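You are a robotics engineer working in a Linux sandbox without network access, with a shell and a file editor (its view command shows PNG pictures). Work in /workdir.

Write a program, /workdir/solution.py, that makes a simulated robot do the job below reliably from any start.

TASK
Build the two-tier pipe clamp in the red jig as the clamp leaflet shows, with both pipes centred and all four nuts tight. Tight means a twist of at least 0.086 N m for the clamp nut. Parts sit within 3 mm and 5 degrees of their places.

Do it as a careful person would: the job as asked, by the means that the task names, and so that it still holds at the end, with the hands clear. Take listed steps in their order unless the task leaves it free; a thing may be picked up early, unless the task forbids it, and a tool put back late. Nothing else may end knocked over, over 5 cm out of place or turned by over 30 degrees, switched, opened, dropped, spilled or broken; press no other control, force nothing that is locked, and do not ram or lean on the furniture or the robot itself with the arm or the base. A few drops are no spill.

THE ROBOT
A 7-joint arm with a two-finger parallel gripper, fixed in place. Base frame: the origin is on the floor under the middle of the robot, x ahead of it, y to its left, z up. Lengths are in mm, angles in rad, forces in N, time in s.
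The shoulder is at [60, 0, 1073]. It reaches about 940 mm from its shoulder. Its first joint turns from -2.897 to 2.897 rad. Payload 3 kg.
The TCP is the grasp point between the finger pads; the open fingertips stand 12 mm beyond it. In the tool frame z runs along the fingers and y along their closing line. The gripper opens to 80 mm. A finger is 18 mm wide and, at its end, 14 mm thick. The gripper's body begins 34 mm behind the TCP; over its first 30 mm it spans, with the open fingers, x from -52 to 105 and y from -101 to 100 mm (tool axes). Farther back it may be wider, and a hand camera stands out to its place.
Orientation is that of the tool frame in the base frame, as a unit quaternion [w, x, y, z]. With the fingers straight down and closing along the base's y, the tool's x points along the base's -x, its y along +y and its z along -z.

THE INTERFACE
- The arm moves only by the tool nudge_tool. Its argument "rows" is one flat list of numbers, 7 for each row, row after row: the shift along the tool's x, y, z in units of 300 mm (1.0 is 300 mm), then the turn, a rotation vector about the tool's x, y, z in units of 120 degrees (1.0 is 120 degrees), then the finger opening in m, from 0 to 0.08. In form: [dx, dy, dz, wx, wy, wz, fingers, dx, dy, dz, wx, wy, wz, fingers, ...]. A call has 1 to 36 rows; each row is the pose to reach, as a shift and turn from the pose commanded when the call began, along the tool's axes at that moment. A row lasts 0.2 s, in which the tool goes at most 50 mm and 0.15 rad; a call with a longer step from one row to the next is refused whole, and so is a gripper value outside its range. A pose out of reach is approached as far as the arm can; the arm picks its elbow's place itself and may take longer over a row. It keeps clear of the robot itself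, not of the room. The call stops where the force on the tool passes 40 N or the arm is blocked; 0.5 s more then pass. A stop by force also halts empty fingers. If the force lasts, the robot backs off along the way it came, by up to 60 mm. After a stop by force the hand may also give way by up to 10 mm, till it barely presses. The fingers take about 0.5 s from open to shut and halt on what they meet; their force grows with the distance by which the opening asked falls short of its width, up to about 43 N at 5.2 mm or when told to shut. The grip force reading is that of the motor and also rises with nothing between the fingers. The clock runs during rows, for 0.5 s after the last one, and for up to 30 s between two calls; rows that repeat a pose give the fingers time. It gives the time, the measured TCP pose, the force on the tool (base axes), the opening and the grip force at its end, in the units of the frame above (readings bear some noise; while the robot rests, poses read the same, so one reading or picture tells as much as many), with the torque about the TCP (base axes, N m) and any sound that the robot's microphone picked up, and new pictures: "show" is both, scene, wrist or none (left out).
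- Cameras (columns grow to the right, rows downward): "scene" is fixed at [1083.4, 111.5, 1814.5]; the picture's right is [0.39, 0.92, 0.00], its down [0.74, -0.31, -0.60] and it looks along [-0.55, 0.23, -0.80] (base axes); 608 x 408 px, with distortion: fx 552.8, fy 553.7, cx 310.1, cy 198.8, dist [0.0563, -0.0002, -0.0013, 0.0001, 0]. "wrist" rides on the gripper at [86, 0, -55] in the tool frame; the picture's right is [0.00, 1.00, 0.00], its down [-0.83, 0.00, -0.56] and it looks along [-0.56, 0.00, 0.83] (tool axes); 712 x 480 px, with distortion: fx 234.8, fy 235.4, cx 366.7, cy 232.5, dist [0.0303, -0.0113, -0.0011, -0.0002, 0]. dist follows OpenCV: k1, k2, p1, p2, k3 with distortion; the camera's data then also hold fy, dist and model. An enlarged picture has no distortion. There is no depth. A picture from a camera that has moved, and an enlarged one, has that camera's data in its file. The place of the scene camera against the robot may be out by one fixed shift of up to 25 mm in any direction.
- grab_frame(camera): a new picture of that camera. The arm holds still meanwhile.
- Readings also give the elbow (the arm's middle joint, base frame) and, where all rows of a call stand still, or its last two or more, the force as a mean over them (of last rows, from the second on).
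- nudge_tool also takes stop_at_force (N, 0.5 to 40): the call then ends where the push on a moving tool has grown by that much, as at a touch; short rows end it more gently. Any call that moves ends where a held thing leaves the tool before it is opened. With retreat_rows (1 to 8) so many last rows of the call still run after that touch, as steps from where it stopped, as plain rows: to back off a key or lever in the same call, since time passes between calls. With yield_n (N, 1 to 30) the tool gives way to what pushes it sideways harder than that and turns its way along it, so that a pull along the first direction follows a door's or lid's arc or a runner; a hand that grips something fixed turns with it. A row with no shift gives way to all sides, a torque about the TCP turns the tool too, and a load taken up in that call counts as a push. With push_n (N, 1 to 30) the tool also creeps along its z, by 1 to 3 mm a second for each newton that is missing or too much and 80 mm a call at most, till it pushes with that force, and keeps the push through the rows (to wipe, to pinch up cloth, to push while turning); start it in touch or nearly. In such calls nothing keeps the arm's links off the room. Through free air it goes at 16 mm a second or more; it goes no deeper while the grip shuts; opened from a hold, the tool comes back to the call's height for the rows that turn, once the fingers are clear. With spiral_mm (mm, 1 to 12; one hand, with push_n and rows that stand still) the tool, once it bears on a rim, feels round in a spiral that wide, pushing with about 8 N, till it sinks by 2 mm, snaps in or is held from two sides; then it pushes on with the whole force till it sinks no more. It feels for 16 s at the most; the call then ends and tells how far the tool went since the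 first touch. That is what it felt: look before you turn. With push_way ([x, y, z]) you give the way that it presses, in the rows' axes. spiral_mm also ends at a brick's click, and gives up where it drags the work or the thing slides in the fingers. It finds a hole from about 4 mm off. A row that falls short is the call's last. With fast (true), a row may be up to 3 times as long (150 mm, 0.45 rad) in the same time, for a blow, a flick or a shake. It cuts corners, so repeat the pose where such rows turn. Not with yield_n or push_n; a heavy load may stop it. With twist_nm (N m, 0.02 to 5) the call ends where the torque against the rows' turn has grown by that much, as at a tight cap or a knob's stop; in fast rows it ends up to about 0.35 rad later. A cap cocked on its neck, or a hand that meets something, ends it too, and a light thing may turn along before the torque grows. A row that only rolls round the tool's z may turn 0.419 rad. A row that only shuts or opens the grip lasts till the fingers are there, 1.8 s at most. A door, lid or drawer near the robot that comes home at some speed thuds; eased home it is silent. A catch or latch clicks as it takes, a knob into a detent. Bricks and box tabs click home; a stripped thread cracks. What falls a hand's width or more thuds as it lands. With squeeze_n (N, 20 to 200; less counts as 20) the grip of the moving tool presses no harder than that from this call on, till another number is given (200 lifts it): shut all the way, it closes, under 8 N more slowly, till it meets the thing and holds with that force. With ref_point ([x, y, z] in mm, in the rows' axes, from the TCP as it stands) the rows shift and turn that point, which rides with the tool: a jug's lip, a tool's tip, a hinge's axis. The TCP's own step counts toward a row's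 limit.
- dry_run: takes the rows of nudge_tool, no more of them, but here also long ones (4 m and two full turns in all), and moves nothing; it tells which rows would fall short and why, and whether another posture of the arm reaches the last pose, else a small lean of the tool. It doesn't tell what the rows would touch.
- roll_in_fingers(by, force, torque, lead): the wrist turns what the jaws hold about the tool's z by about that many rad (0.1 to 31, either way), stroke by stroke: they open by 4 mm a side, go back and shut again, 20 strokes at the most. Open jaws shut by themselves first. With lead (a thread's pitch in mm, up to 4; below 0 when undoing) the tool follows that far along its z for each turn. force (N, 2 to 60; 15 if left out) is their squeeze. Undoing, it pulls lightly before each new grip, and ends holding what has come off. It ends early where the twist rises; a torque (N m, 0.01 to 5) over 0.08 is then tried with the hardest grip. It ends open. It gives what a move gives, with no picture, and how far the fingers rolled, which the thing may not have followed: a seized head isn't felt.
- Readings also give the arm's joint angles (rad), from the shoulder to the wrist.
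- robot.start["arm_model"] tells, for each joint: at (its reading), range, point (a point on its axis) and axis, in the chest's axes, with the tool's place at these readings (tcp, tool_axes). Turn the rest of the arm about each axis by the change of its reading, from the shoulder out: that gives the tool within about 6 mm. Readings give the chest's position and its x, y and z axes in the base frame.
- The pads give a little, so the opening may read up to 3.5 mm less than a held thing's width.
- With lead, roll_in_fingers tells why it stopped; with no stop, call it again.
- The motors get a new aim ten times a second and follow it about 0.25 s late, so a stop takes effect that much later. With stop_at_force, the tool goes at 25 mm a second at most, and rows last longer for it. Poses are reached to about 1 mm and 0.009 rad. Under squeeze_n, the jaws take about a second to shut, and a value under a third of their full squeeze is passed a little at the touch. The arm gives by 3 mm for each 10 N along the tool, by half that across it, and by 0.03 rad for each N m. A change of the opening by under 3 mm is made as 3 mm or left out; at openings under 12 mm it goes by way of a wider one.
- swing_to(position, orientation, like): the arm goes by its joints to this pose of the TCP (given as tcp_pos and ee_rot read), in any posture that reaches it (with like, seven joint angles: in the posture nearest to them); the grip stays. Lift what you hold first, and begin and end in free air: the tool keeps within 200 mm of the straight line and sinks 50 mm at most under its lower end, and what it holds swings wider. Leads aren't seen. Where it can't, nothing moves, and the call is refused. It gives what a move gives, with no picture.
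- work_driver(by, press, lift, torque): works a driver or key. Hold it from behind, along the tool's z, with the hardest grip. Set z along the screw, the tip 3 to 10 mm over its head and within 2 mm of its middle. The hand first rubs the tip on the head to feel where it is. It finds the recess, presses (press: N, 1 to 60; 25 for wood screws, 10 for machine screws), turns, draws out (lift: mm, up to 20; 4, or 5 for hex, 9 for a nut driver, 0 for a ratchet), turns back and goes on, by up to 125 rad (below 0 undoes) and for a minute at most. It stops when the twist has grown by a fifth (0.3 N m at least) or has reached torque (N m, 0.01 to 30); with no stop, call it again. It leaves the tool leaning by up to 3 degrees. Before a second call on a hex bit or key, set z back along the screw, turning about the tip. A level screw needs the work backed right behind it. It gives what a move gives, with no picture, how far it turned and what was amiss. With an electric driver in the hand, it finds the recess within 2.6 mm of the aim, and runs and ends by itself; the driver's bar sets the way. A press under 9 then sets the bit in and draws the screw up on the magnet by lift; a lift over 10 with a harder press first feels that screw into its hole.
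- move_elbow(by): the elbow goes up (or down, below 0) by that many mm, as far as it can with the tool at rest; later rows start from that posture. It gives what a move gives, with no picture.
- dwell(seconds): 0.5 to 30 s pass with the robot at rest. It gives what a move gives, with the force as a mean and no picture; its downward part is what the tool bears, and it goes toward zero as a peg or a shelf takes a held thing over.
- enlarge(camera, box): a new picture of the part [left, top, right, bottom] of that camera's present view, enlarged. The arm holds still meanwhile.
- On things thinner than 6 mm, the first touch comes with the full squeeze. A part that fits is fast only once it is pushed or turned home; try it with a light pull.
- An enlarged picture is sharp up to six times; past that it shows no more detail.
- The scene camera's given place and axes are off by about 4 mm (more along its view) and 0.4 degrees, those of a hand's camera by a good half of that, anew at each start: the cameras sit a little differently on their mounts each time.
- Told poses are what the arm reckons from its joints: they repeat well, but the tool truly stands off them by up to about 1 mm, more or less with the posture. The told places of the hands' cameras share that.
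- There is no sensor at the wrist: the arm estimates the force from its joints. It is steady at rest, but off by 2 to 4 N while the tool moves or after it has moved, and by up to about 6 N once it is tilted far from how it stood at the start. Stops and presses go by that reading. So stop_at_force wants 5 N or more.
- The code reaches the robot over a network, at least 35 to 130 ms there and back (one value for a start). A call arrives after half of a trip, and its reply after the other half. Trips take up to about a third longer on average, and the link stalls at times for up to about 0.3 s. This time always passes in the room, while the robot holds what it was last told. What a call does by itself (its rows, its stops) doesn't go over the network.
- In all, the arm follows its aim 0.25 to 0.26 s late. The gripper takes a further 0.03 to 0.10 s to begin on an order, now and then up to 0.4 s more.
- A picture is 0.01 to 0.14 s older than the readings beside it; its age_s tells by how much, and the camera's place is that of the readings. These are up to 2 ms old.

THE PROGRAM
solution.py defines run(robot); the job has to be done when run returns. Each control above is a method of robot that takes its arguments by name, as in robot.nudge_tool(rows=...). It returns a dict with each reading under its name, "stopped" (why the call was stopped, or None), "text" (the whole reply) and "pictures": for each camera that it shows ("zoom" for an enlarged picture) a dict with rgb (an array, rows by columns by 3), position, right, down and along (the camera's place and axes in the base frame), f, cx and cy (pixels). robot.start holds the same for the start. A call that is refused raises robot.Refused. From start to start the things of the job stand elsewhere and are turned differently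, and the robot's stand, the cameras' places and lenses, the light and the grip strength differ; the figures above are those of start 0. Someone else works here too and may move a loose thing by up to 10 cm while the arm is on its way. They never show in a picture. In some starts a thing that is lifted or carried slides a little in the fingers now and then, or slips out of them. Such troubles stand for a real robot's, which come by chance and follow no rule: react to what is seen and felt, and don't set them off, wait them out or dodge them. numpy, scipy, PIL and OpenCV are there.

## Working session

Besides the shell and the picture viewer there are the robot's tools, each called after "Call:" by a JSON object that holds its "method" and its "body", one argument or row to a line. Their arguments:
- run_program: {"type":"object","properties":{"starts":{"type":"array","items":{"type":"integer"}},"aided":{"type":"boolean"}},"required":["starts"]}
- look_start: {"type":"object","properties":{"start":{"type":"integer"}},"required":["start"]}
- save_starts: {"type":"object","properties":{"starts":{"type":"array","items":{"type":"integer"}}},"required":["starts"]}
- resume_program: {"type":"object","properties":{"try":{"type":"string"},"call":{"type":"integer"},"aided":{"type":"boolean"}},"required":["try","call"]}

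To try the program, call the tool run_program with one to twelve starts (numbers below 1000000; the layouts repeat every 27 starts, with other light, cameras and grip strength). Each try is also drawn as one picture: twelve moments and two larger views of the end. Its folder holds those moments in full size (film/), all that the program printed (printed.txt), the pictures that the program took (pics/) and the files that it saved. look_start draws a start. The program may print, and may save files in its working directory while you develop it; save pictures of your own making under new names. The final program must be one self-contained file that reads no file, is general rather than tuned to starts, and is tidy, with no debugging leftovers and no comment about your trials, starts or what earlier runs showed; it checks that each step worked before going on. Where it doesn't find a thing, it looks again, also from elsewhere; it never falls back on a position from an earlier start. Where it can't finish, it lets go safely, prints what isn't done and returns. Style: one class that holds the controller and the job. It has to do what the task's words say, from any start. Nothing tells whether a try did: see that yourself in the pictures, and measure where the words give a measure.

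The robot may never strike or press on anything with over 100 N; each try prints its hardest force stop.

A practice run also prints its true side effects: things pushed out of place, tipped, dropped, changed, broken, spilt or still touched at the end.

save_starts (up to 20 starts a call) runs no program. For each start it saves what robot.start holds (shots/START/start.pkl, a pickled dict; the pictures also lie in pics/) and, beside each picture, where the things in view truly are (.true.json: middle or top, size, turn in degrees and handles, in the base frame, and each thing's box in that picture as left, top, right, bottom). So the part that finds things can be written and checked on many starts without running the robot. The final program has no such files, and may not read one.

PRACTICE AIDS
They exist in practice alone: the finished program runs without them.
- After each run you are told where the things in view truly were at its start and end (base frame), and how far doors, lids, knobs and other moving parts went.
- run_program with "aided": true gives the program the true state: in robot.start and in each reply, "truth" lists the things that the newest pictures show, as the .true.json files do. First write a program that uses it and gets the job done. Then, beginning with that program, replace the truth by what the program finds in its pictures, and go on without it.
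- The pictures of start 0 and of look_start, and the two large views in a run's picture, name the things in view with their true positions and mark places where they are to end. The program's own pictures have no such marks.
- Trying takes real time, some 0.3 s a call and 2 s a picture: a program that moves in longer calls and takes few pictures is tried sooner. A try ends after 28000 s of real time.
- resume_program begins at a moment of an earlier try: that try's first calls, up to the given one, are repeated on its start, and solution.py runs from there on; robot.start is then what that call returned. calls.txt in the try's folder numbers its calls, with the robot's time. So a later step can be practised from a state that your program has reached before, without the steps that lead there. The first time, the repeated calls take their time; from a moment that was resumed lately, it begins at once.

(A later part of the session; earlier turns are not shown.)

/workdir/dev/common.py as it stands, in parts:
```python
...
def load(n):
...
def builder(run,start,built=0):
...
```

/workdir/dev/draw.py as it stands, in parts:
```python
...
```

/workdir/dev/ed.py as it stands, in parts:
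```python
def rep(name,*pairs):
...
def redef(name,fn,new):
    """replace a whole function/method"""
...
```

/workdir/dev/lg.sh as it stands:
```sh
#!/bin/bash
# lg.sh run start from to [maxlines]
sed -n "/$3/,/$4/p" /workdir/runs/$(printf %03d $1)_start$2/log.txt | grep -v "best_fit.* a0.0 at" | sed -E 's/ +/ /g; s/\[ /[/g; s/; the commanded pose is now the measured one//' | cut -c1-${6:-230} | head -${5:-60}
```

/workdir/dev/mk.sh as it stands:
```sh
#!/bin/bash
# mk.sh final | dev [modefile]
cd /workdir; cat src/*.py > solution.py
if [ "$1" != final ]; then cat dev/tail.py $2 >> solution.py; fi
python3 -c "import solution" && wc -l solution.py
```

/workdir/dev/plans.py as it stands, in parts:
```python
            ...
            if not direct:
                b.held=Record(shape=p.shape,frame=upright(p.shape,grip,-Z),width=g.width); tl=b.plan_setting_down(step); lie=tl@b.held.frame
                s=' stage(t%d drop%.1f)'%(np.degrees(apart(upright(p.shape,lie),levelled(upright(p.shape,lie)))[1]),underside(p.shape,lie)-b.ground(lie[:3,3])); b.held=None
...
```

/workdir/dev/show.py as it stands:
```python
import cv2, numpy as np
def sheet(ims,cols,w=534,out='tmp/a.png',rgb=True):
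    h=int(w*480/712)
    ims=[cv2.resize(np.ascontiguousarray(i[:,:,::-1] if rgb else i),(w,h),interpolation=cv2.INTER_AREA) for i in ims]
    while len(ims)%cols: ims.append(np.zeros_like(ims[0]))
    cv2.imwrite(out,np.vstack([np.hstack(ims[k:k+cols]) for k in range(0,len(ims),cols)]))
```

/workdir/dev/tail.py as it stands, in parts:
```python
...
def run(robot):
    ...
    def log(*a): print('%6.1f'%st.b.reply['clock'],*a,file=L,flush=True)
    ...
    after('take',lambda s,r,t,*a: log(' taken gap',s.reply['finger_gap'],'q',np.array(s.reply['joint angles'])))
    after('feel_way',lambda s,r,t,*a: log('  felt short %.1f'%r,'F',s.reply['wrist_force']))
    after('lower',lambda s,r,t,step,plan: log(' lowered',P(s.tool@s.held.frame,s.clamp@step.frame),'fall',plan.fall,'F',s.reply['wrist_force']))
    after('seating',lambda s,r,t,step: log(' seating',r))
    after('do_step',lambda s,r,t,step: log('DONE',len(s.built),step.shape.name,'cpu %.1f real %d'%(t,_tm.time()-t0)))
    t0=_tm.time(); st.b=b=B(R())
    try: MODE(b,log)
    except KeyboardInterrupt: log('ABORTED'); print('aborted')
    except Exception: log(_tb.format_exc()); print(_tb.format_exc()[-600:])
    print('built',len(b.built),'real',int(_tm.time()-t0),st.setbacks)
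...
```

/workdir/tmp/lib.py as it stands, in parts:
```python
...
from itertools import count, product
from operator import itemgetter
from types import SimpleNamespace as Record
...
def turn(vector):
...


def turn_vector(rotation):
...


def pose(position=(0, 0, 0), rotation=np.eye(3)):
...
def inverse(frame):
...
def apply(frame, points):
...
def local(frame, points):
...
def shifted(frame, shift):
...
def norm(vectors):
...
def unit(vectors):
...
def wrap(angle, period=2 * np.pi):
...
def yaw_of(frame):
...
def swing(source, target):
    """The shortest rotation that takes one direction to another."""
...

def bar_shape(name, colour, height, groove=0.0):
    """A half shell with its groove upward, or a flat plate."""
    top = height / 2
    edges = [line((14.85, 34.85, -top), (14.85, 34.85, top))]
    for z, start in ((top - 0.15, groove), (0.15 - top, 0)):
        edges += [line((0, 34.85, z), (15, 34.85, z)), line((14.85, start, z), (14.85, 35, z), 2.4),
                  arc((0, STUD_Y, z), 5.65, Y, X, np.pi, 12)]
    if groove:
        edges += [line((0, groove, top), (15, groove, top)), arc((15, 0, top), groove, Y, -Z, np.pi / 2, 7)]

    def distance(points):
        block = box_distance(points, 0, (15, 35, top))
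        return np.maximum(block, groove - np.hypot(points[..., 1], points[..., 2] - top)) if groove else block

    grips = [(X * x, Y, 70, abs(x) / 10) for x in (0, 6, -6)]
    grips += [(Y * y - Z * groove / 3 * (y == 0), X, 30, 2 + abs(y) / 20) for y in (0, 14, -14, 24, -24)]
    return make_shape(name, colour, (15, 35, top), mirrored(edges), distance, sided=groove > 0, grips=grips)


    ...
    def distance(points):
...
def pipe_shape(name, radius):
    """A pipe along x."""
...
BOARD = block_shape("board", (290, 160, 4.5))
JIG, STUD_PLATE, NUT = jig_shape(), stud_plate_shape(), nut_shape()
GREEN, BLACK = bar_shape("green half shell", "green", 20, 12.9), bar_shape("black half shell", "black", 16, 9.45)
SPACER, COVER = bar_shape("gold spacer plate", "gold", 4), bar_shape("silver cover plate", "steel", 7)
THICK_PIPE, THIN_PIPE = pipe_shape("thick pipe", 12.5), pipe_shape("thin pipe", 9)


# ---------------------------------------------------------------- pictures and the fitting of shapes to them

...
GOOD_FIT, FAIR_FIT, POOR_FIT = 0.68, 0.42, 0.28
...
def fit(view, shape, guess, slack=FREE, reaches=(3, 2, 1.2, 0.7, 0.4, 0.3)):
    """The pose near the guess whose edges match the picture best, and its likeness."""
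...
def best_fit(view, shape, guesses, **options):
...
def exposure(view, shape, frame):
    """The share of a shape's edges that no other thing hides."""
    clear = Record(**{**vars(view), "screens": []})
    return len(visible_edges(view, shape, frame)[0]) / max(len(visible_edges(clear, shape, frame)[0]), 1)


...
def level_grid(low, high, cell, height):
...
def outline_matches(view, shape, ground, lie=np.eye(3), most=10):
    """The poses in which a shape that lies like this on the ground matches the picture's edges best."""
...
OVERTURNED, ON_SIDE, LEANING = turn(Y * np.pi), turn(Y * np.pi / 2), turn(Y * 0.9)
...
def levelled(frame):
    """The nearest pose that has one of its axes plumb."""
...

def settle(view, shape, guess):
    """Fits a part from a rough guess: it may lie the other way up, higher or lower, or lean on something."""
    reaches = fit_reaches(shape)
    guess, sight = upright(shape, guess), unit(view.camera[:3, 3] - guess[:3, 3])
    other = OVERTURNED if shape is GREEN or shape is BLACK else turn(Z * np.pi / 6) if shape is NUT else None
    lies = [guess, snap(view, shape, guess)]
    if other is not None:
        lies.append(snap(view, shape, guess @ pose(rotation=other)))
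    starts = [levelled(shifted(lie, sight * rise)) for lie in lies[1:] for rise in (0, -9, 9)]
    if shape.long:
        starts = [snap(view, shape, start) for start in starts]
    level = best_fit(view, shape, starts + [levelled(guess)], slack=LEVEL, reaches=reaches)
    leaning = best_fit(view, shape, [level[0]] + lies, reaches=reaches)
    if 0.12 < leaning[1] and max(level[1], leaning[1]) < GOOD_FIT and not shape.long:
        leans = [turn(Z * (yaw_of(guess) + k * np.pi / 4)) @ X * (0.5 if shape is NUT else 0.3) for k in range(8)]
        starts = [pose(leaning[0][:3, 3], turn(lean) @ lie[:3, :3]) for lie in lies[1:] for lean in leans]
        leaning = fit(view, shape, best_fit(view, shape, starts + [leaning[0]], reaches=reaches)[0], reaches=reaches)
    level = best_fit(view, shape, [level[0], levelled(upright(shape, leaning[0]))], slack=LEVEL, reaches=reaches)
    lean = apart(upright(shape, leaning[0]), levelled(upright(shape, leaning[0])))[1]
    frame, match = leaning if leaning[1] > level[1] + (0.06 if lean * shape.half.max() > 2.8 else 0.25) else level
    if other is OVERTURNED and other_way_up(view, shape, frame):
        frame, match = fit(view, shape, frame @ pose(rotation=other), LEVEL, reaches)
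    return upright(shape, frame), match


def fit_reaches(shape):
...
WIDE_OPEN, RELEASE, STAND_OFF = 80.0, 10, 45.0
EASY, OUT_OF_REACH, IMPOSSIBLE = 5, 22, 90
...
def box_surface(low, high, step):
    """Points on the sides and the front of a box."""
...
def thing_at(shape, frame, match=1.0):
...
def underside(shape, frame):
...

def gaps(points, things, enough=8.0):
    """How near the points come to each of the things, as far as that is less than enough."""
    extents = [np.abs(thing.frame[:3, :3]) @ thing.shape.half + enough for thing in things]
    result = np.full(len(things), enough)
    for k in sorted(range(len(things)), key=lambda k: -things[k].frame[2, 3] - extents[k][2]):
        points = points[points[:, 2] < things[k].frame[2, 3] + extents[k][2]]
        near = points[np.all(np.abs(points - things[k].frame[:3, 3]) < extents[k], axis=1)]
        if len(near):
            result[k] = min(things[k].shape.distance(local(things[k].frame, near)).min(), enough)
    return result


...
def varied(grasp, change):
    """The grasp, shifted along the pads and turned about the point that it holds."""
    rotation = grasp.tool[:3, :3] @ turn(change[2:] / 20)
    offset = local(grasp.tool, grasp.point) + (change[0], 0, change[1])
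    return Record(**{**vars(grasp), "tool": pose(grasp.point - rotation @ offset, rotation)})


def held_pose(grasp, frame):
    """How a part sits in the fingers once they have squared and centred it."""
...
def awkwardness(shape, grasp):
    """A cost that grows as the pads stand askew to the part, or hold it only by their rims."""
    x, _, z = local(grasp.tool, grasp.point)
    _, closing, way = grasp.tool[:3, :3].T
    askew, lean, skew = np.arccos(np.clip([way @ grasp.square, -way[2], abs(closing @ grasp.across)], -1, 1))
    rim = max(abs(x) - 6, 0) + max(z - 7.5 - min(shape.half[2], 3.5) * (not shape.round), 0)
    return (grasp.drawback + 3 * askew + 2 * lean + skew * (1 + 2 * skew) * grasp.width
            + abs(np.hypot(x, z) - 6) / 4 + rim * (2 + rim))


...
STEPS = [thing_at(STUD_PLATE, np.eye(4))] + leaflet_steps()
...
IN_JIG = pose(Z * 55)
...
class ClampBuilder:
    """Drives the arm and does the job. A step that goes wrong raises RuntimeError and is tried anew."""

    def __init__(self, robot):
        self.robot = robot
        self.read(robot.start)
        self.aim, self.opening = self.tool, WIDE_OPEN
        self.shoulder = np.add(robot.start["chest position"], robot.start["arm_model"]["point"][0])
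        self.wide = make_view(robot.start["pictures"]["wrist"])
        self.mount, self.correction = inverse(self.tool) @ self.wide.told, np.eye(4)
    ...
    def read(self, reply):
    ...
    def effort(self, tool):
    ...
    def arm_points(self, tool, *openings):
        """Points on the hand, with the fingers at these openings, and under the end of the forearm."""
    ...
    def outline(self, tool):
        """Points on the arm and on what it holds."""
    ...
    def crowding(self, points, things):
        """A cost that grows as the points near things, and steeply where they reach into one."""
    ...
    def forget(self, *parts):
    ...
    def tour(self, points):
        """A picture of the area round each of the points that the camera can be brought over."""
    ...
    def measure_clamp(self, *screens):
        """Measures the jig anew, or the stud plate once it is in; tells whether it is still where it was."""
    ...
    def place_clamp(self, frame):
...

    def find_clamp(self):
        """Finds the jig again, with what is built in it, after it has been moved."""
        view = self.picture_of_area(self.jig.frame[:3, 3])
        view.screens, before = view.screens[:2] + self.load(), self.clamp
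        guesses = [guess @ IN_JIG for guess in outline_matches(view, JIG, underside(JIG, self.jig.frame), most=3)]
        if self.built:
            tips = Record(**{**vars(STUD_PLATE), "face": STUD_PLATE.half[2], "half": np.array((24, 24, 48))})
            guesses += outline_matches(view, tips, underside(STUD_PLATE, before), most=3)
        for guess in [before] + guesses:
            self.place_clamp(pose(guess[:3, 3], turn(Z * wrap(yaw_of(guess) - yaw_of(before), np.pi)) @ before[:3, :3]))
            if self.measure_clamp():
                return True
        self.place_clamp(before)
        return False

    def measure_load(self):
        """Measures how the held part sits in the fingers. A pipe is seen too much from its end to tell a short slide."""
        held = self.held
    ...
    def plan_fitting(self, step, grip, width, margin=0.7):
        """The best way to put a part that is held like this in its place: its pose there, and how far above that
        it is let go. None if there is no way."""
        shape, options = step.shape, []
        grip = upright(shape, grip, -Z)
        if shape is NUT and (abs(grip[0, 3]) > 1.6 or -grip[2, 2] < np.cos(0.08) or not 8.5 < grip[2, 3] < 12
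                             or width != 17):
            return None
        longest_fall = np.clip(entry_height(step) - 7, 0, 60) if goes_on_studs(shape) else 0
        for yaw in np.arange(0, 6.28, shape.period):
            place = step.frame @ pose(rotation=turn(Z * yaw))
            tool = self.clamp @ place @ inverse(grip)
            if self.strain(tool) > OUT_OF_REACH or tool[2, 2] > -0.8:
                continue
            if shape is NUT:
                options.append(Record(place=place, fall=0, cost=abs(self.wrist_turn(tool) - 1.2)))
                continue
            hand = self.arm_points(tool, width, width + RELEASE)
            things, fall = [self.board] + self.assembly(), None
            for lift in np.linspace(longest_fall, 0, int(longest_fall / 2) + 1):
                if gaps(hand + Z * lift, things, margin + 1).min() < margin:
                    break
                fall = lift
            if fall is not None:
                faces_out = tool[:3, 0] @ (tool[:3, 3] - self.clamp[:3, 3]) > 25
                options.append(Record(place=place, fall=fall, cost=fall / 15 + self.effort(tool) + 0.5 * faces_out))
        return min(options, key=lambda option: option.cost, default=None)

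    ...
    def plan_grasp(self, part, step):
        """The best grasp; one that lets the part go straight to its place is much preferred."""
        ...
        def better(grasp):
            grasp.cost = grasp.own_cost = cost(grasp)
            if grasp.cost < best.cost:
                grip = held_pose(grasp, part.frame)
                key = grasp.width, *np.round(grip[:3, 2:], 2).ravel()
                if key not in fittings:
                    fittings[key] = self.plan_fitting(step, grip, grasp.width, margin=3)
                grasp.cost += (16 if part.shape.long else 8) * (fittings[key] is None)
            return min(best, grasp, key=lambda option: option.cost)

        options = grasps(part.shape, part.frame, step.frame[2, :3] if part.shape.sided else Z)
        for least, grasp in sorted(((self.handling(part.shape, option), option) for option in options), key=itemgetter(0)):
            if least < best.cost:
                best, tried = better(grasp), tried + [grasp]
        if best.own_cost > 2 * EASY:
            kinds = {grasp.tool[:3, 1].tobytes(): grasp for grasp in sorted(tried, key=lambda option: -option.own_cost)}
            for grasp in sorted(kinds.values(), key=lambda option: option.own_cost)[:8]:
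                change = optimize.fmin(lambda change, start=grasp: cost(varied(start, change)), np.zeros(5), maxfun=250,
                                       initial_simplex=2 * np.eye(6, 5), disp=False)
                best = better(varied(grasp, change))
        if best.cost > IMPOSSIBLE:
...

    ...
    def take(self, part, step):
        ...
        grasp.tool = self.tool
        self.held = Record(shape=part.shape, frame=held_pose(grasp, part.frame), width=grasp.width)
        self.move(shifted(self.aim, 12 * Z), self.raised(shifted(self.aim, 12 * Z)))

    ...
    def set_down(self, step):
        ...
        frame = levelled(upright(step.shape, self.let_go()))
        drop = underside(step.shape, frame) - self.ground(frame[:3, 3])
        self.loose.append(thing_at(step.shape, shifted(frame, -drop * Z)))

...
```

```bash
cd /workdir && dev/lg.sh 23 102 "INJECT flip" "xxx" 200 170 | grep "grasp\|set down\|SETB\|settle\|felt\| fit" | sed 's/green half shell/G/; s/RuntimeError//' | head -90
```

```text
 294.4 grasp G [-135. -6.5 14.7] y-0.0 t180.0 grip [-4.4 0. 7.8] y-0.0 t33.8 w 70 awk 9.6 strain 0.0 lean 0.59 cost 18.9 wt 0.2 cpu 4.2
 302.1 v100 settle G m0.84 d [0.5 0.6 -0.4] a0.1 at [168.9 588.8 758.7] y-46.8 t180.0
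 302.1 grasp G [-135. -5.7 14.3] y-0.2 t180.0 grip [-4.7 0. 8. ] y-0.0 t33.8 w 70 awk 9.7 strain 0.0 lean 0.59 cost 18.3 wt 0.2 cpu 3.4
 310.7 felt short 0.0 F [0.5, 0.8, -0.6]
 313.7 v101 fit G m0.78 d [0.9 -0.6 0.8] a0.2 at [-4.3 -0.6 8.4] y-0.2 t33.8
 313.7 set down [-154. -126. 23.3] y90.9 t131.6 cpu 4.3
 323.4 felt short 0.3 F [0.2, -0.3, -1.4]
 324.4 SETBACK ('the G could not be fitted as it was held')
 326.5 grasp G [-152.9 -124.7 19.5] y-28.1 t90.0 grip [-4.3 0. 4.2] y180.0 t135.8 w 70 awk 3.9 strain 0.0 lean 0.80 cost 12.9 wt 1.6 cpu 0.6
 330.8 v102 settle G m0.25 d [-4.8 -6.1 -9. ] a6.8 at [65.3 513.9 754.9] y-43.5 t90.4
 330.8 SETBACK ('the G was no longer where it had been seen')
 336.5 v104 settle G m0.63 d [-0.1 -0. 2.1] a0.0 at [60.8 510.5 759. ] y-136.3 t180.0
 336.5 grasp G [-152.3 -138.1 14.6] y-89.6 t180.0 grip [-0.1 0. 6. ] y-180.0 t2.3 w 70 awk 9.4 strain 0.0 lean 0.04 cost 18.1 wt 1.6 cpu 3.1
 344.4 v105 settle G m0.08 d [15.1 5.4 4.2] a0.6 at [75.9 515.9 763.2] y-136.8 t180.0
 344.4 SETBACK ('the G was no longer where it had been seen')
 349.6 v107 settle G m0.92 d [-0. -0.3 2. ] a0.0 at [70.9 562.3 758.9] y-134.1 t180.0
 349.6 grasp G [-254.7 -110.1 14.7] y-0.1 t180.0 grip [-0. 0. 6.] y0.0 t0.0 w 70 awk 9.4 strain 0.0 lean 0.00 cost 19.1 wt -0.1 cpu 3.3
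 358.0 v108 settle G m0.90 d [-0.5 -0. -0.9] a0.1 at [10.4 604.1 758.2] y-46.8 t180.0
 358.0 grasp G [-255. -110.4 13.8] y-0.2 t180.0 grip [0. 0. 6.1] y0.0 t0.0 w 70 awk 9.5 strain 0.0 lean 0.00 cost 18.2 wt -0.1 cpu 2.9
 366.0 felt short 0.0 F [0.7, 0.2, 0.7]
 368.9 v109 fit G m0.80 d [-0. -0.7 -0.8] a0.4 at [-0.2 -0.7 5.5] y0.1 t0.2
 368.9 set down [252. -112. 26.4] y179.7 t161.8 cpu 4.2
 381.4 felt short 0.0 F [1.9, -0.9, -0.1]
 382.2 SETBACK ('the G could not be fitted as it was held')
 384.2 grasp G [-183. -95.2 14.5] y-87.5 t180.0 grip [-0. 0. 6.] y0.0 t0.0 w 70 awk 9.4 strain 0.0 lean 0.00 cost 19.0 wt -1.5 cpu 2.5
 391.4 v110 settle G m0.96 d [0.6 0.5 -0.3] a0.0 at [71.5 562.7 758.6] y-134.1 t180.0
 391.4 grasp G [-182.9 -94.4 14.2] y-87.5 t180.0 grip [-0. 0. 6.] y-0.0 t0.0 w 70 awk 9.4 strain 0.0 lean 0.00 cost 18.1 wt -1.5 cpu 2.6
 399.2 felt short 0.0 F [0.8, 0.1, -2.0]
 402.1 v111 fit G m0.85 d [-0.1 0.2 -0.5] a0.4 at [0.1 0.2 5.2] y-0.3 t0.4
 402.1 set down [-168. -126. 25.7] y-91.6 t161.6 cpu 3.6
 409.2 felt short 0.0 F [-0.6, 0.9, -1.1]
 410.2 SETBACK ('the G could not be fitted as it was held')
 412.3 grasp G [-167.1 -125.3 14.5] y-90.4 t180.0 grip [-0. 0. 6.] y0.0 t0.0 w 70 awk 9.4 strain 0.0 lean 0.00 cost 18.7 wt -1.6 cpu 3.0
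 417.7 v112 settle G m0.95 d [-1.2 2.7 -0.2] a3.0 at [58.8 532.7 758.6] y-134.0 t180.0
 417.7 grasp G [-169.8 -124.3 14.3] y-87.4 t180.0 grip [0. 0. 6.] y-0.0 t0.0 w 70 awk 9.4 strain 0.0 lean 0.00 cost 18.1 wt -1.6 cpu 2.6
 424.1 felt short 0.0 F [0.9, -1.6, -0.3]
 426.9 v113 fit G m0.87 d [0.4 0.1 -0.6] a0.3 at [0.1 0.1 5.4] y-0.1 t0.2
 426.9 set down [-224. -126. 51.3] y-91.5 t134.9 cpu 4.4
 435.1 felt short 0.3 F [2.2, -1.6, -1.6]
 436.1 SETBACK ('the G could not be fitted as it was held')
 438.1 grasp G [252.6 -111.6 14.5] y178.5 t180.0 grip [0. -0. 6.] y0.0 t0.0 w 70 awk 9.4 strain 0.0 lean 0.00 cost 18.9 wt -2.3 cpu 3.8
 446.7 v114 settle G m0.85 d [2.5 3.3 -0.3] a1.7 at [360.7 237.6 758.6] y130.1 t180.0
 446.7 grasp G [251.9 -107.5 14.3] y176.8 t180.0 grip [0.3 0. 6. ] y0.0 t0.0 w 70 awk 9.4 strain 0.1 lean 0.00 cost 18.2 wt -2.3 cpu 4.3
 456.1 felt short 0.0 F [0.9, -0.9, -1.2]
 459.0 v115 fit G m0.77 d [0.2 -0.4 -0. ] a0.5 at [0.4 -0.4 5.9] y0.1 t0.6
 459.0 set down [252. -56. 25.3] y-10.4 t161.4 cpu 4.9
 471.2 felt short 0.3 F [-0.2, -0.5, -1.6]
 472.2 SETBACK ('the G could not be fitted as it was held')
 474.3 grasp G [252.1 -53.9 14.5] y-11.9 t180.0 grip [-0. 0. 6.] y0.0 t0.0 w 70 awk 9.4 strain 0.0 lean 0.00 cost 18.7 wt 0.7 cpu 4.6
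 481.5 v116 settle G m0.89 d [-2.2 -3. -0.3] a2.5 at [397.5 271.3 758.6] y-61.0 t180.0
 481.5 grasp G [252.8 -57.6 14.2] y-14.4 t180.0 grip [-0. 0. 6.] y-0.0 t0.0 w 70 awk 9.4 strain 0.0 lean 0.00 cost 18.1 wt 0.6 cpu 4.0
 490.9 felt short 0.0 F [0.3, 0.8, -0.5]
 493.8 v117 fit G m0.83 d [0.5 -0.7 -0.6] a0.5 at [0.2 -0.7 5.1] y0.2 t0.4
 493.8 set down [252. -112. 25.5] y2.1 t161.6 cpu 4.3
 501.4 felt short 0.0 F [-0.2, 1.1, -1.7]
 502.4 SETBACK ('the G could not be fitted as it was held')
 504.5 grasp G [251.8 -110.5 14.5] y3.9 t180.0 grip [0. 0. 6.] y0.0 t0.0 w 70 awk 9.4 strain 0.0 lean 0.00 cost 18.7 wt 0.9 cpu 3.5
 510.5 v118 settle G m0.89 d [2.1 1.1 -0.5] a3.0 at [360.5 236.9 758.3] y-39.7 t180.0
 510.5 grasp G [252.4 -108.2 14. ] y6.9 t180.0 grip [0. -0. 6.] y0.0 t0.0 w 70 awk 9.4 strain 0.0 lean 0.00 cost 18.2 wt 1.0 cpu 4.1
 519.2 felt short 0.0 F [-2.0, 0.7, -1.3]
 521.6 v119 fit G m0.76 d [0. -0.6 -0.3] a0.3 at [0.1 -0.6 5.9] y0.0 t0.0
 521.6 set down [252. -98. 24.] y-5.8 t135.0 cpu 3.6
 528.9 felt short 0.0 F [0.2, 1.1, -1.3]
 529.9 SETBACK ('the G could not be fitted as it was held')
 532.0 grasp G [251.5 -96. 14.5] y-4.7 t180.0 grip [0. -0. 6.] y0.0 t0.0 w 70 awk 9.4 strain 0.0 lean 0.00 cost 18.7 wt 0.8 cpu 3.7
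 538.7 v120 settle G m0.92 d [7.1 -8.3 -0.3] a0.8 at [375.8 237.5 758.6] y-50.5 t180.0
 538.7 grasp G [262.5 -96.6 14.2] y-3.9 t180.0 grip [0. -0. 6.] y-0.0 t0.0 w 70 awk 9.4 strain 0.0 lean 0.00 cost 18.1 wt 0.8 cpu 3.8
 547.5 felt short 0.0 F [-1.9, -0.3, -0.6]
 550.4 v121 fit G m0.82 d [0.3 -0.3 0.1] a0.5 at [0.9 -0.3 6.3] y0.1 t0.5
 550.4 set down [252. -98. 28.7] y5.2 t134.6 cpu 3.5
 557.9 felt short 0.8 F [1.3, 0.7, -1.0]
 558.8 SETBACK ('the G could not be fitted as it was held')
 560.9 grasp G [251.6 -95.9 14.5] y-0.3 t180.0 grip [0. -0. 6.] y0.0 t0.0 w 70 awk 9.4 strain 0.0 lean 0.00 cost 18.7 wt 0.9 cpu 3.7
 568.3 v122 settle G m0.90 d [4.1 -11.2 -0.4] a4.0 at [373. 234.6 758.4] y-51.0 t180.0
 568.3 grasp G [262.6 -100.6 14.1] y-4.3 t180.0 grip [0. 0. 6.] y0.0 t0.0 w 70 awk 9.4 strain 0.0 lean 0.00 cost 18.1 wt 0.8 cpu 3.5
 577.0 felt short 0.0 F [1.3, -1.3, -1.4]
 580.0 v123 fit G m0.81 d [-0.1 -0.4 -0.5] a0.6 at [0.1 -0.4 5.5] y0.2 t0.7
 580.0 set down [252. -98. 25.6] y-15.6 t134.5 cpu 3.5
 587.2 felt short 0.2 F [1.6, 0.9, -1.5]
 588.2 SETBACK ('the G could not be fitted as it was held')
 590.2 grasp G [251.3 -97.6 19.5] y151.9 t90.0 grip [2.3 0. 5.5] y180.0 t112.9 w 70 awk 4.3 strain 0.0 lean 0.40 cost 13.3 wt 0.7 cpu 0.5
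 594.4 v124 settle G m0.09 d [-13.4 5.3 2. ] a1.7 at [354.1 250.2 765.9] y-81.2 t90.0
 594.4 SETBACK ('the G was no longer where it had been seen')
 grasp = self.approach(part, step)
```

```bash
cd /workdir && grep -A8 "INJECT jig" runs/023_*/log.txt | grep area | sed 's/runs.023_start//; s/ \+/ /g'; python3 - <<'E'
import cv2,numpy as np,re,glob
ims=[]
for f in sorted(glob.glob('runs/023_*/log.txt')):
    for m in re.finditer(r'INJECT jig(?:.*\n){1,8}?.*area v(\d+)',open(f).read()):
        im=cv2.imread(f.replace('log.txt','v%03d.jpg'%int(m[1]))); im=cv2.resize(im,None,fx=.55,fy=.55); cv2.putText(im,f[14:17]+' '+m[1],(5,15),0,.5,(0,0,255),2); ims.append(im)
while len(ims)%4: ims.append(ims[0]*0)
cv2.imwrite('tmp/a.png',np.vstack([np.hstack(ims[i:i+4]) for i in range(0,len(ims),4)]))
E
```

```text
103/log.txt- 234.9 area v90 [-64.1 -44.5 15.6]
104/log.txt- 479.1 area v133 [-18.6 25.9 15.5]
105/log.txt- 154.2 area v56 [ 36.2 -82.1 15. ]
105/log.txt- 445.7 area v123 [-34.6 -41.4 15.7]
107/log.txt- 118.5 area v54 [ 52.1 -21.3 15.5]
107/log.txt- 259.1 area v89 [ 56.8 -24.9 15.5]
94/log.txt- 174.3 area v70 [ 25.7 -41.6 13.3]
98/log.txt- 269.8 area v88 [-19.4 -35.5 15.6]
98/log.txt- 324.2 area v105 [-68.5 7.3 15.3]
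98/log.txt- 354.3 area v116 [-35.9 -70. 15.6]
```

View /workdir/tmp/a.png

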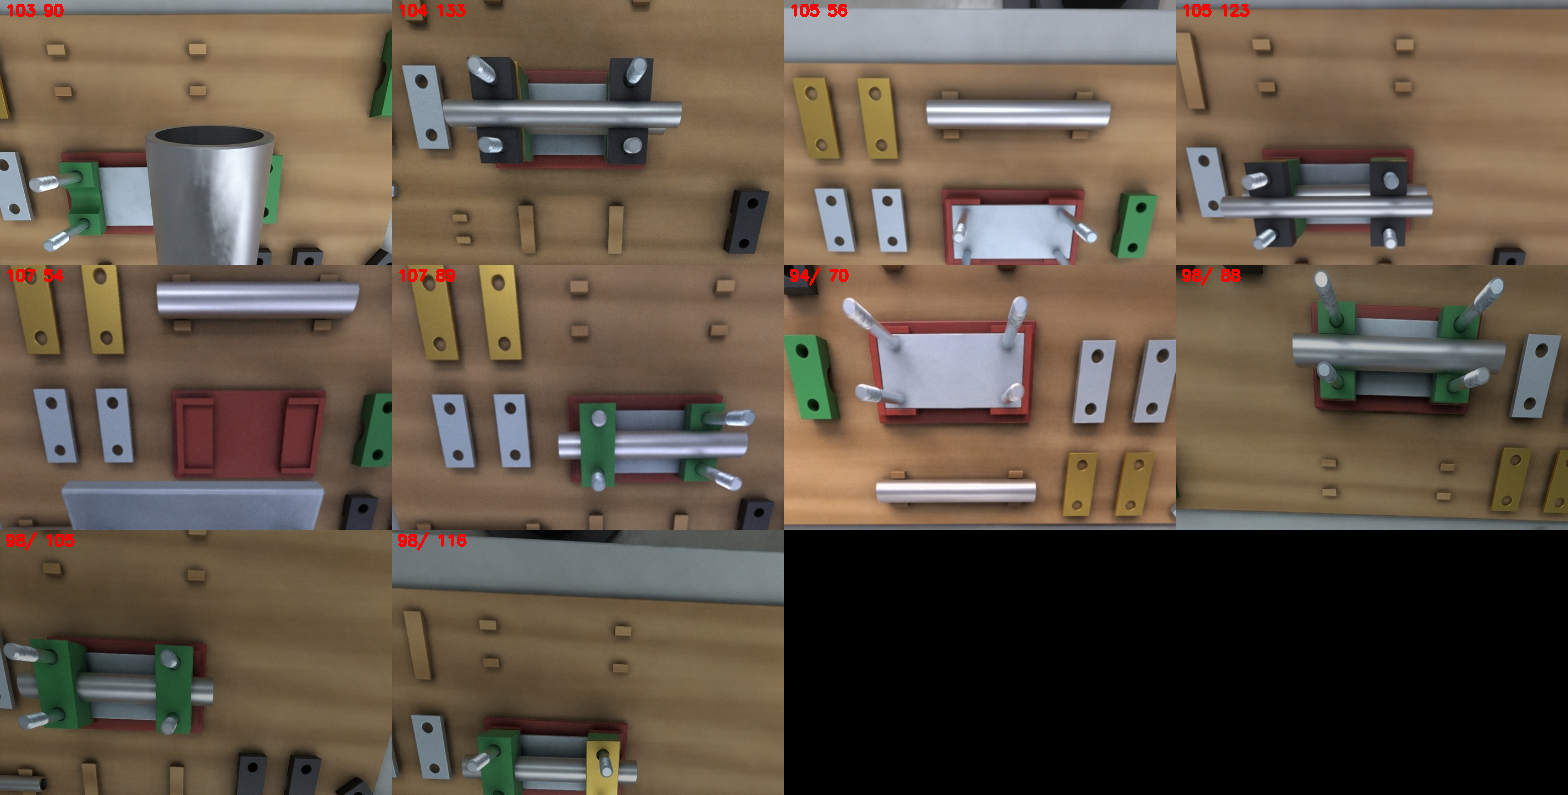

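```bash
cd /workdir && python3 - <<'E'
import sys; sys.path.insert(0,'dev')
from ed import *
redef('f','find_clamp','''
    def find_clamp(self):
        """Finds the jig again, with what is built in it, after it has been moved."""
        before, ground = self.clamp, underside(JIG, self.jig.frame)
        for _, view in self.tour(apply(self.jig.frame, 80 * np.array([0 * X, Y, -Y, X, -X]))):
            view.screens = view.screens[:2] + self.load()
            guesses = [guess @ IN_JIG for guess in outline_matches(view, JIG, ground, most=3)]
            if self.built:
                guesses += outline_matches(view, STUD_TIPS, underside(STUD_PLATE, before), most=3)
            for guess in [before] + guesses:
                turned = wrap(yaw_of(guess) - yaw_of(before), np.pi)
                self.place_clamp(pose(guess[:3, 3], turn(Z * turned) @ before[:3, :3]))
                if self.measure_clamp():
                    return True
            self.place_clamp(before)
        return False
''')
rep('b','''THICK_PIPE, THIN_PIPE = pipe_shape("thick pipe", 12.5), pipe_shape("thin pipe", 9)
''','''THICK_PIPE, THIN_PIPE = pipe_shape("thick pipe", 12.5), pipe_shape("thin pipe", 9)
STUD_TIPS = altered(STUD_PLATE, face=48, half=np.array((24, 24, 48)))
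STUD_BASE = altered(STUD_PLATE, edges=STUD_PLATE.edges[STUD_PLATE.edges[:, 2] < 0], rods=[])
''','''def bar_shape(''','''def altered(record, **changes):
    return Record(**{**vars(record), **changes})


def bar_shape(''')
rep('c','''    clear = Record(**{**vars(view), "screens": []})
''','''    clear = altered(view, screens=[])
''')
rep('e','''Record(**{**vars(grasp), "tool": pose(grasp.point - rotation @ offset, rotation)})''','''altered(grasp, tool=pose(grasp.point - rotation @ offset, rotation))''',
'''    return (grasp.drawback + 3 * askew + 2 * lean''','''    return (grasp.drawback + askew * (3 + 2 * askew) + 2 * lean''',
'''def gaps(''','''def hull(shape, frame):
    """Points all over the box round a part."""
    points = box_surface(-shape.half, shape.half, 9)
    return apply(frame, np.vstack([points, -points[points[:, 2] == shape.half[2]]]))


def gaps(''')
rep('d','''def settle(view''','''def fit_leaning(view, shape, rough, lies):
    """Fits a part that may lean in any direction; the stud plate is first fitted by its base alone."""
    reaches, axes = fit_reaches(shape), [turn(Z * (yaw_of(rough) + k * np.pi / 4)) @ X for k in range(8)]
    if shape is STUD_PLATE:
        reaches, sight, foot = (9, 6, 4, *reaches), unit(view.camera[:3, 3] - rough[:3, 3]), Z * -shape.half[2]
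        starts = [shifted(rough, sight * rise) @ pose(X * x) for rise, x in product((0, 12, 24), (0, 12, -12))]
        base = best_fit(view, STUD_BASE, starts, reaches=reaches)[0]
        starts = [pose(apply(base, foot), turn(lean) @ base[:3, :3]) @ pose(-foot)
                  for lean in [0 * X] + [axis * 0.1 for axis in axes]]
    else:
        angle = 0.5 if shape is NUT else 0.3
        starts = [pose(rough[:3, 3], turn(axis * angle) @ lie[:3, :3]) for lie in lies for axis in axes]
    return fit(view, shape, best_fit(view, shape, starts + [rough], reaches=reaches)[0], reaches=fit_reaches(shape))


def settle(view''','''    if 0.12 < leaning[1] and max(level[1], leaning[1]) < GOOD_FIT and not shape.long:
        leans = [turn(Z * (yaw_of(guess) + k * np.pi / 4)) @ X * (0.5 if shape is NUT else 0.3) for k in range(8)]
        starts = [pose(leaning[0][:3, 3], turn(lean) @ lie[:3, :3]) for lie in lies[1:] for lean in leans]
        leaning = fit(view, shape, best_fit(view, shape, starts + [leaning[0]], reaches=reaches)[0], reaches=reaches)
''','''    least, enough = (0.05, FAIR_FIT) if shape is STUD_PLATE else (0.12, GOOD_FIT)
    if least < leaning[1] and max(level[1], leaning[1]) < enough and not shape.round:
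        leaning = fit_leaning(view, shape, leaning[0], lies[1:])
''')
redef('f','plan_setting_down','''
    def free_spots(self, shape):
        """The roomiest spots on the board, each with a cost."""
        spots = apply(self.board.frame, level_grid((-266, -126), (267, 127), 14, BOARD.half[2]).reshape(-1, 3))
        room = np.min([thing.shape.distance(local(thing.frame, spots + 4 * Z)) for thing in self.things()[1:]], axis=0)
        costs = (0.2 * np.maximum(shape.half.max() + 25 - room, 0) + norm(spots - self.aim[:3, 3]) / 300
                 + 0.1 * np.maximum(190 - norm(spots - self.jig.frame[:3, 3]), 0)
                 + 0.05 * np.maximum(np.abs(norm((spots - self.shoulder)[:, :2]) - 550) - 170, 0))
        return sorted(zip(costs, spots), key=itemgetter(0))[:120]

    def plan_setting_down(self, step):
        """The pose of the hand that lays the held part on a free spot, as nearly the right way up as it can.
        For want of room the part goes back to where it was taken."""
        shape, grip, things = self.held.shape, self.held.frame, self.things()
        best = Record(cost=IMPOSSIBLE, tool=self.held.taken_at)
        for spot_cost, spot in self.free_spots(shape):
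            for yaw in np.arange(12) * np.pi / 6 + yaw_of(self.board.frame):
                flat = turn(Z * yaw) @ step.frame[:3, :3]
                righting = turn_vector(swing(flat @ grip[2, :3], -Z))
                for tilt in np.unique(np.maximum(norm(righting) - np.arange(8) * 0.13, 0)):
                    tool = pose(spot, turn(unit(righting) * tilt) @ flat) @ inverse(grip)
                    tool = shifted(tool, Z * (spot[2] + 1 - self.outline(tool)[:, 2].min()))
                    quarter_turns_left, drop = (tilt > 0.8) + 1.0 * (tilt > 1.9), underside(shape, tool @ grip) - spot[2]
                    cost = spot_cost + 10 * tilt + 20 * quarter_turns_left + drop + self.effort(tool)
                    if cost > best.cost:
                        continue
                    footprint = hull(shape, tool @ grip) * (1, 1, 0) + Z * (spot[2] + 4)
                    on_board = np.all(np.abs(local(self.board.frame, footprint)[:, :2]) < BOARD.half[:2] - 8)
                    if on_board and gaps(footprint, things[1:]).min() > 5.5:
                        cost += self.crowding(self.arm_points(tool, self.held.width + RELEASE), things)
                        best = min(best, Record(cost=cost, tool=tool), key=attrgetter("cost"))
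            if best.cost < spot_cost + 5:
                break
        return best.tool
''')
rep('a','import itemgetter','import attrgetter, itemgetter')
rep('f','''frame=held_pose(grasp, part.frame), width=grasp.width)''','''frame=held_pose(grasp, part.frame), width=grasp.width, taken_at=self.tool)''',
'''        drop = underside(step.shape, frame) - self.ground(frame[:3, 3])
        self.loose''','''        drop = gaps(hull(step.shape, frame), self.things(), underside(step.shape, frame) - self.ground(frame[:3, 3])).min()
        self.loose''',
'min(options, key=lambda option: option.cost, default=None)','min(options, key=attrgetter("cost"), default=None)',
'min(best, grasp, key=lambda option: option.cost)','min(best, grasp, key=attrgetter("cost"))',
'sorted(kinds.values(), key=lambda option: option.own_cost)','sorted(kinds.values(), key=attrgetter("own_cost"))')
rep('dev/plans.py','width=g.width)','width=g.width,taken_at=g.tool)')
E
cat > dev/flip.py <<'E'
from common import *
run=int(sys.argv[1])
for n in map(int,sys.argv[2:]):
  for k in (2,5,9,12):
    b=builder(run,n,k); step=STEPS[k]; p=[x for x in b.loose if x.shape is step.shape][0]
    if p.frame[2,2]*step.frame[2,2]>0: p.frame=p.frame@pose(rotation=OVERTURNED)
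    out=[]; t=time.time()
    for i in range(5):
        g=b.plan_grasp(p,step); grip=held_pose(g,p.frame); b.forget(p); b.aim=g.tool
        out.append('G w%d lean%.2f c%d'%(g.width,np.arccos(-g.tool[2,2]),g.cost))
        if b.plan_fitting(step,grip,g.width): break
        b.held=Record(shape=p.shape,frame=grip,width=g.width,taken_at=g.tool); tl=b.plan_setting_down(step); lie=tl@grip; b.held=None
        out.append('D left%d drop%.0f'%(np.degrees(np.arccos(lie[2,2]*step.frame[2,2])),underside(p.shape,lie)-b.ground(lie[:3,3])))
        f=levelled(lie); p=thing_at(p.shape,shifted(f,Z*(b.ground(f[:3,3])-underside(p.shape,f)))); b.loose.append(p)
    print(n,k,int(time.time()-t),out,flush=True)
E
(timeout 550 python3 dev/flip.py 23 102 > tmp/f1.txt 2>&1 &) ; timeout 550 python3 dev/flip.py 23 94; sleep 20; cat tmp/f1.txt
```

```text
94 2 8 ['G w70 lean0.81 c32', 'D left104 drop4', 'G w70 lean0.40 c16', 'D left44 drop1', 'G w70 lean0.00 c1']
94 5 10 ['G w70 lean0.81 c32', 'D left104 drop4', 'G w70 lean0.40 c16', 'D left44 drop1', 'G w70 lean0.00 c1']
94 9 9 ['G w30 lean0.88 c32', 'D left92 drop1', 'G w30 lean0.50 c17', 'D left16 drop1', 'G w70 lean0.00 c2']
94 12 11 ['G w30 lean0.43 c37', 'D left103 drop1', 'G w30 lean0.60 c17', 'D left25 drop1', 'G w70 leannan c2']
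102 2 7 ['G w70 lean0.90 c29', 'D left106 drop1', 'G w70 lean0.80 c14', 'D left21 drop1', 'G w70 lean0.00 c1']
102 5 9 ['G w70 lean0.90 c29', 'D left106 drop1', 'G w70 lean0.80 c13', 'D left21 drop1', 'G w70 lean0.00 c1']
102 9 6 ['G w30 lean0.90 c31', 'D left98 drop1', 'G w30 lean0.80 c15', 'D left21 drop1', 'G w70 lean0.00 c2']
102 12 15 ['G w70 lean0.79 c32', 'D left104 drop4', 'G w70 lean0.80 c14', 'D left21 drop1', 'G w70 lean0.00 c1']/workdir/dev/flip.py:10: RuntimeWarning: invalid value encountered in arccos
  out.append('G w%d lean%.2f c%d'%(g.width,np.arccos(-g.tool[2,2]),g.cost))
```

```bash
cd /workdir && sed -i 's/print(_tb.format_exc()\[-600:\])/print(_tb.format_exc()[-200:])/' dev/tail.py && dev/mk.sh dev dev/m_faults.py
```

```text
1717 solution.py
```

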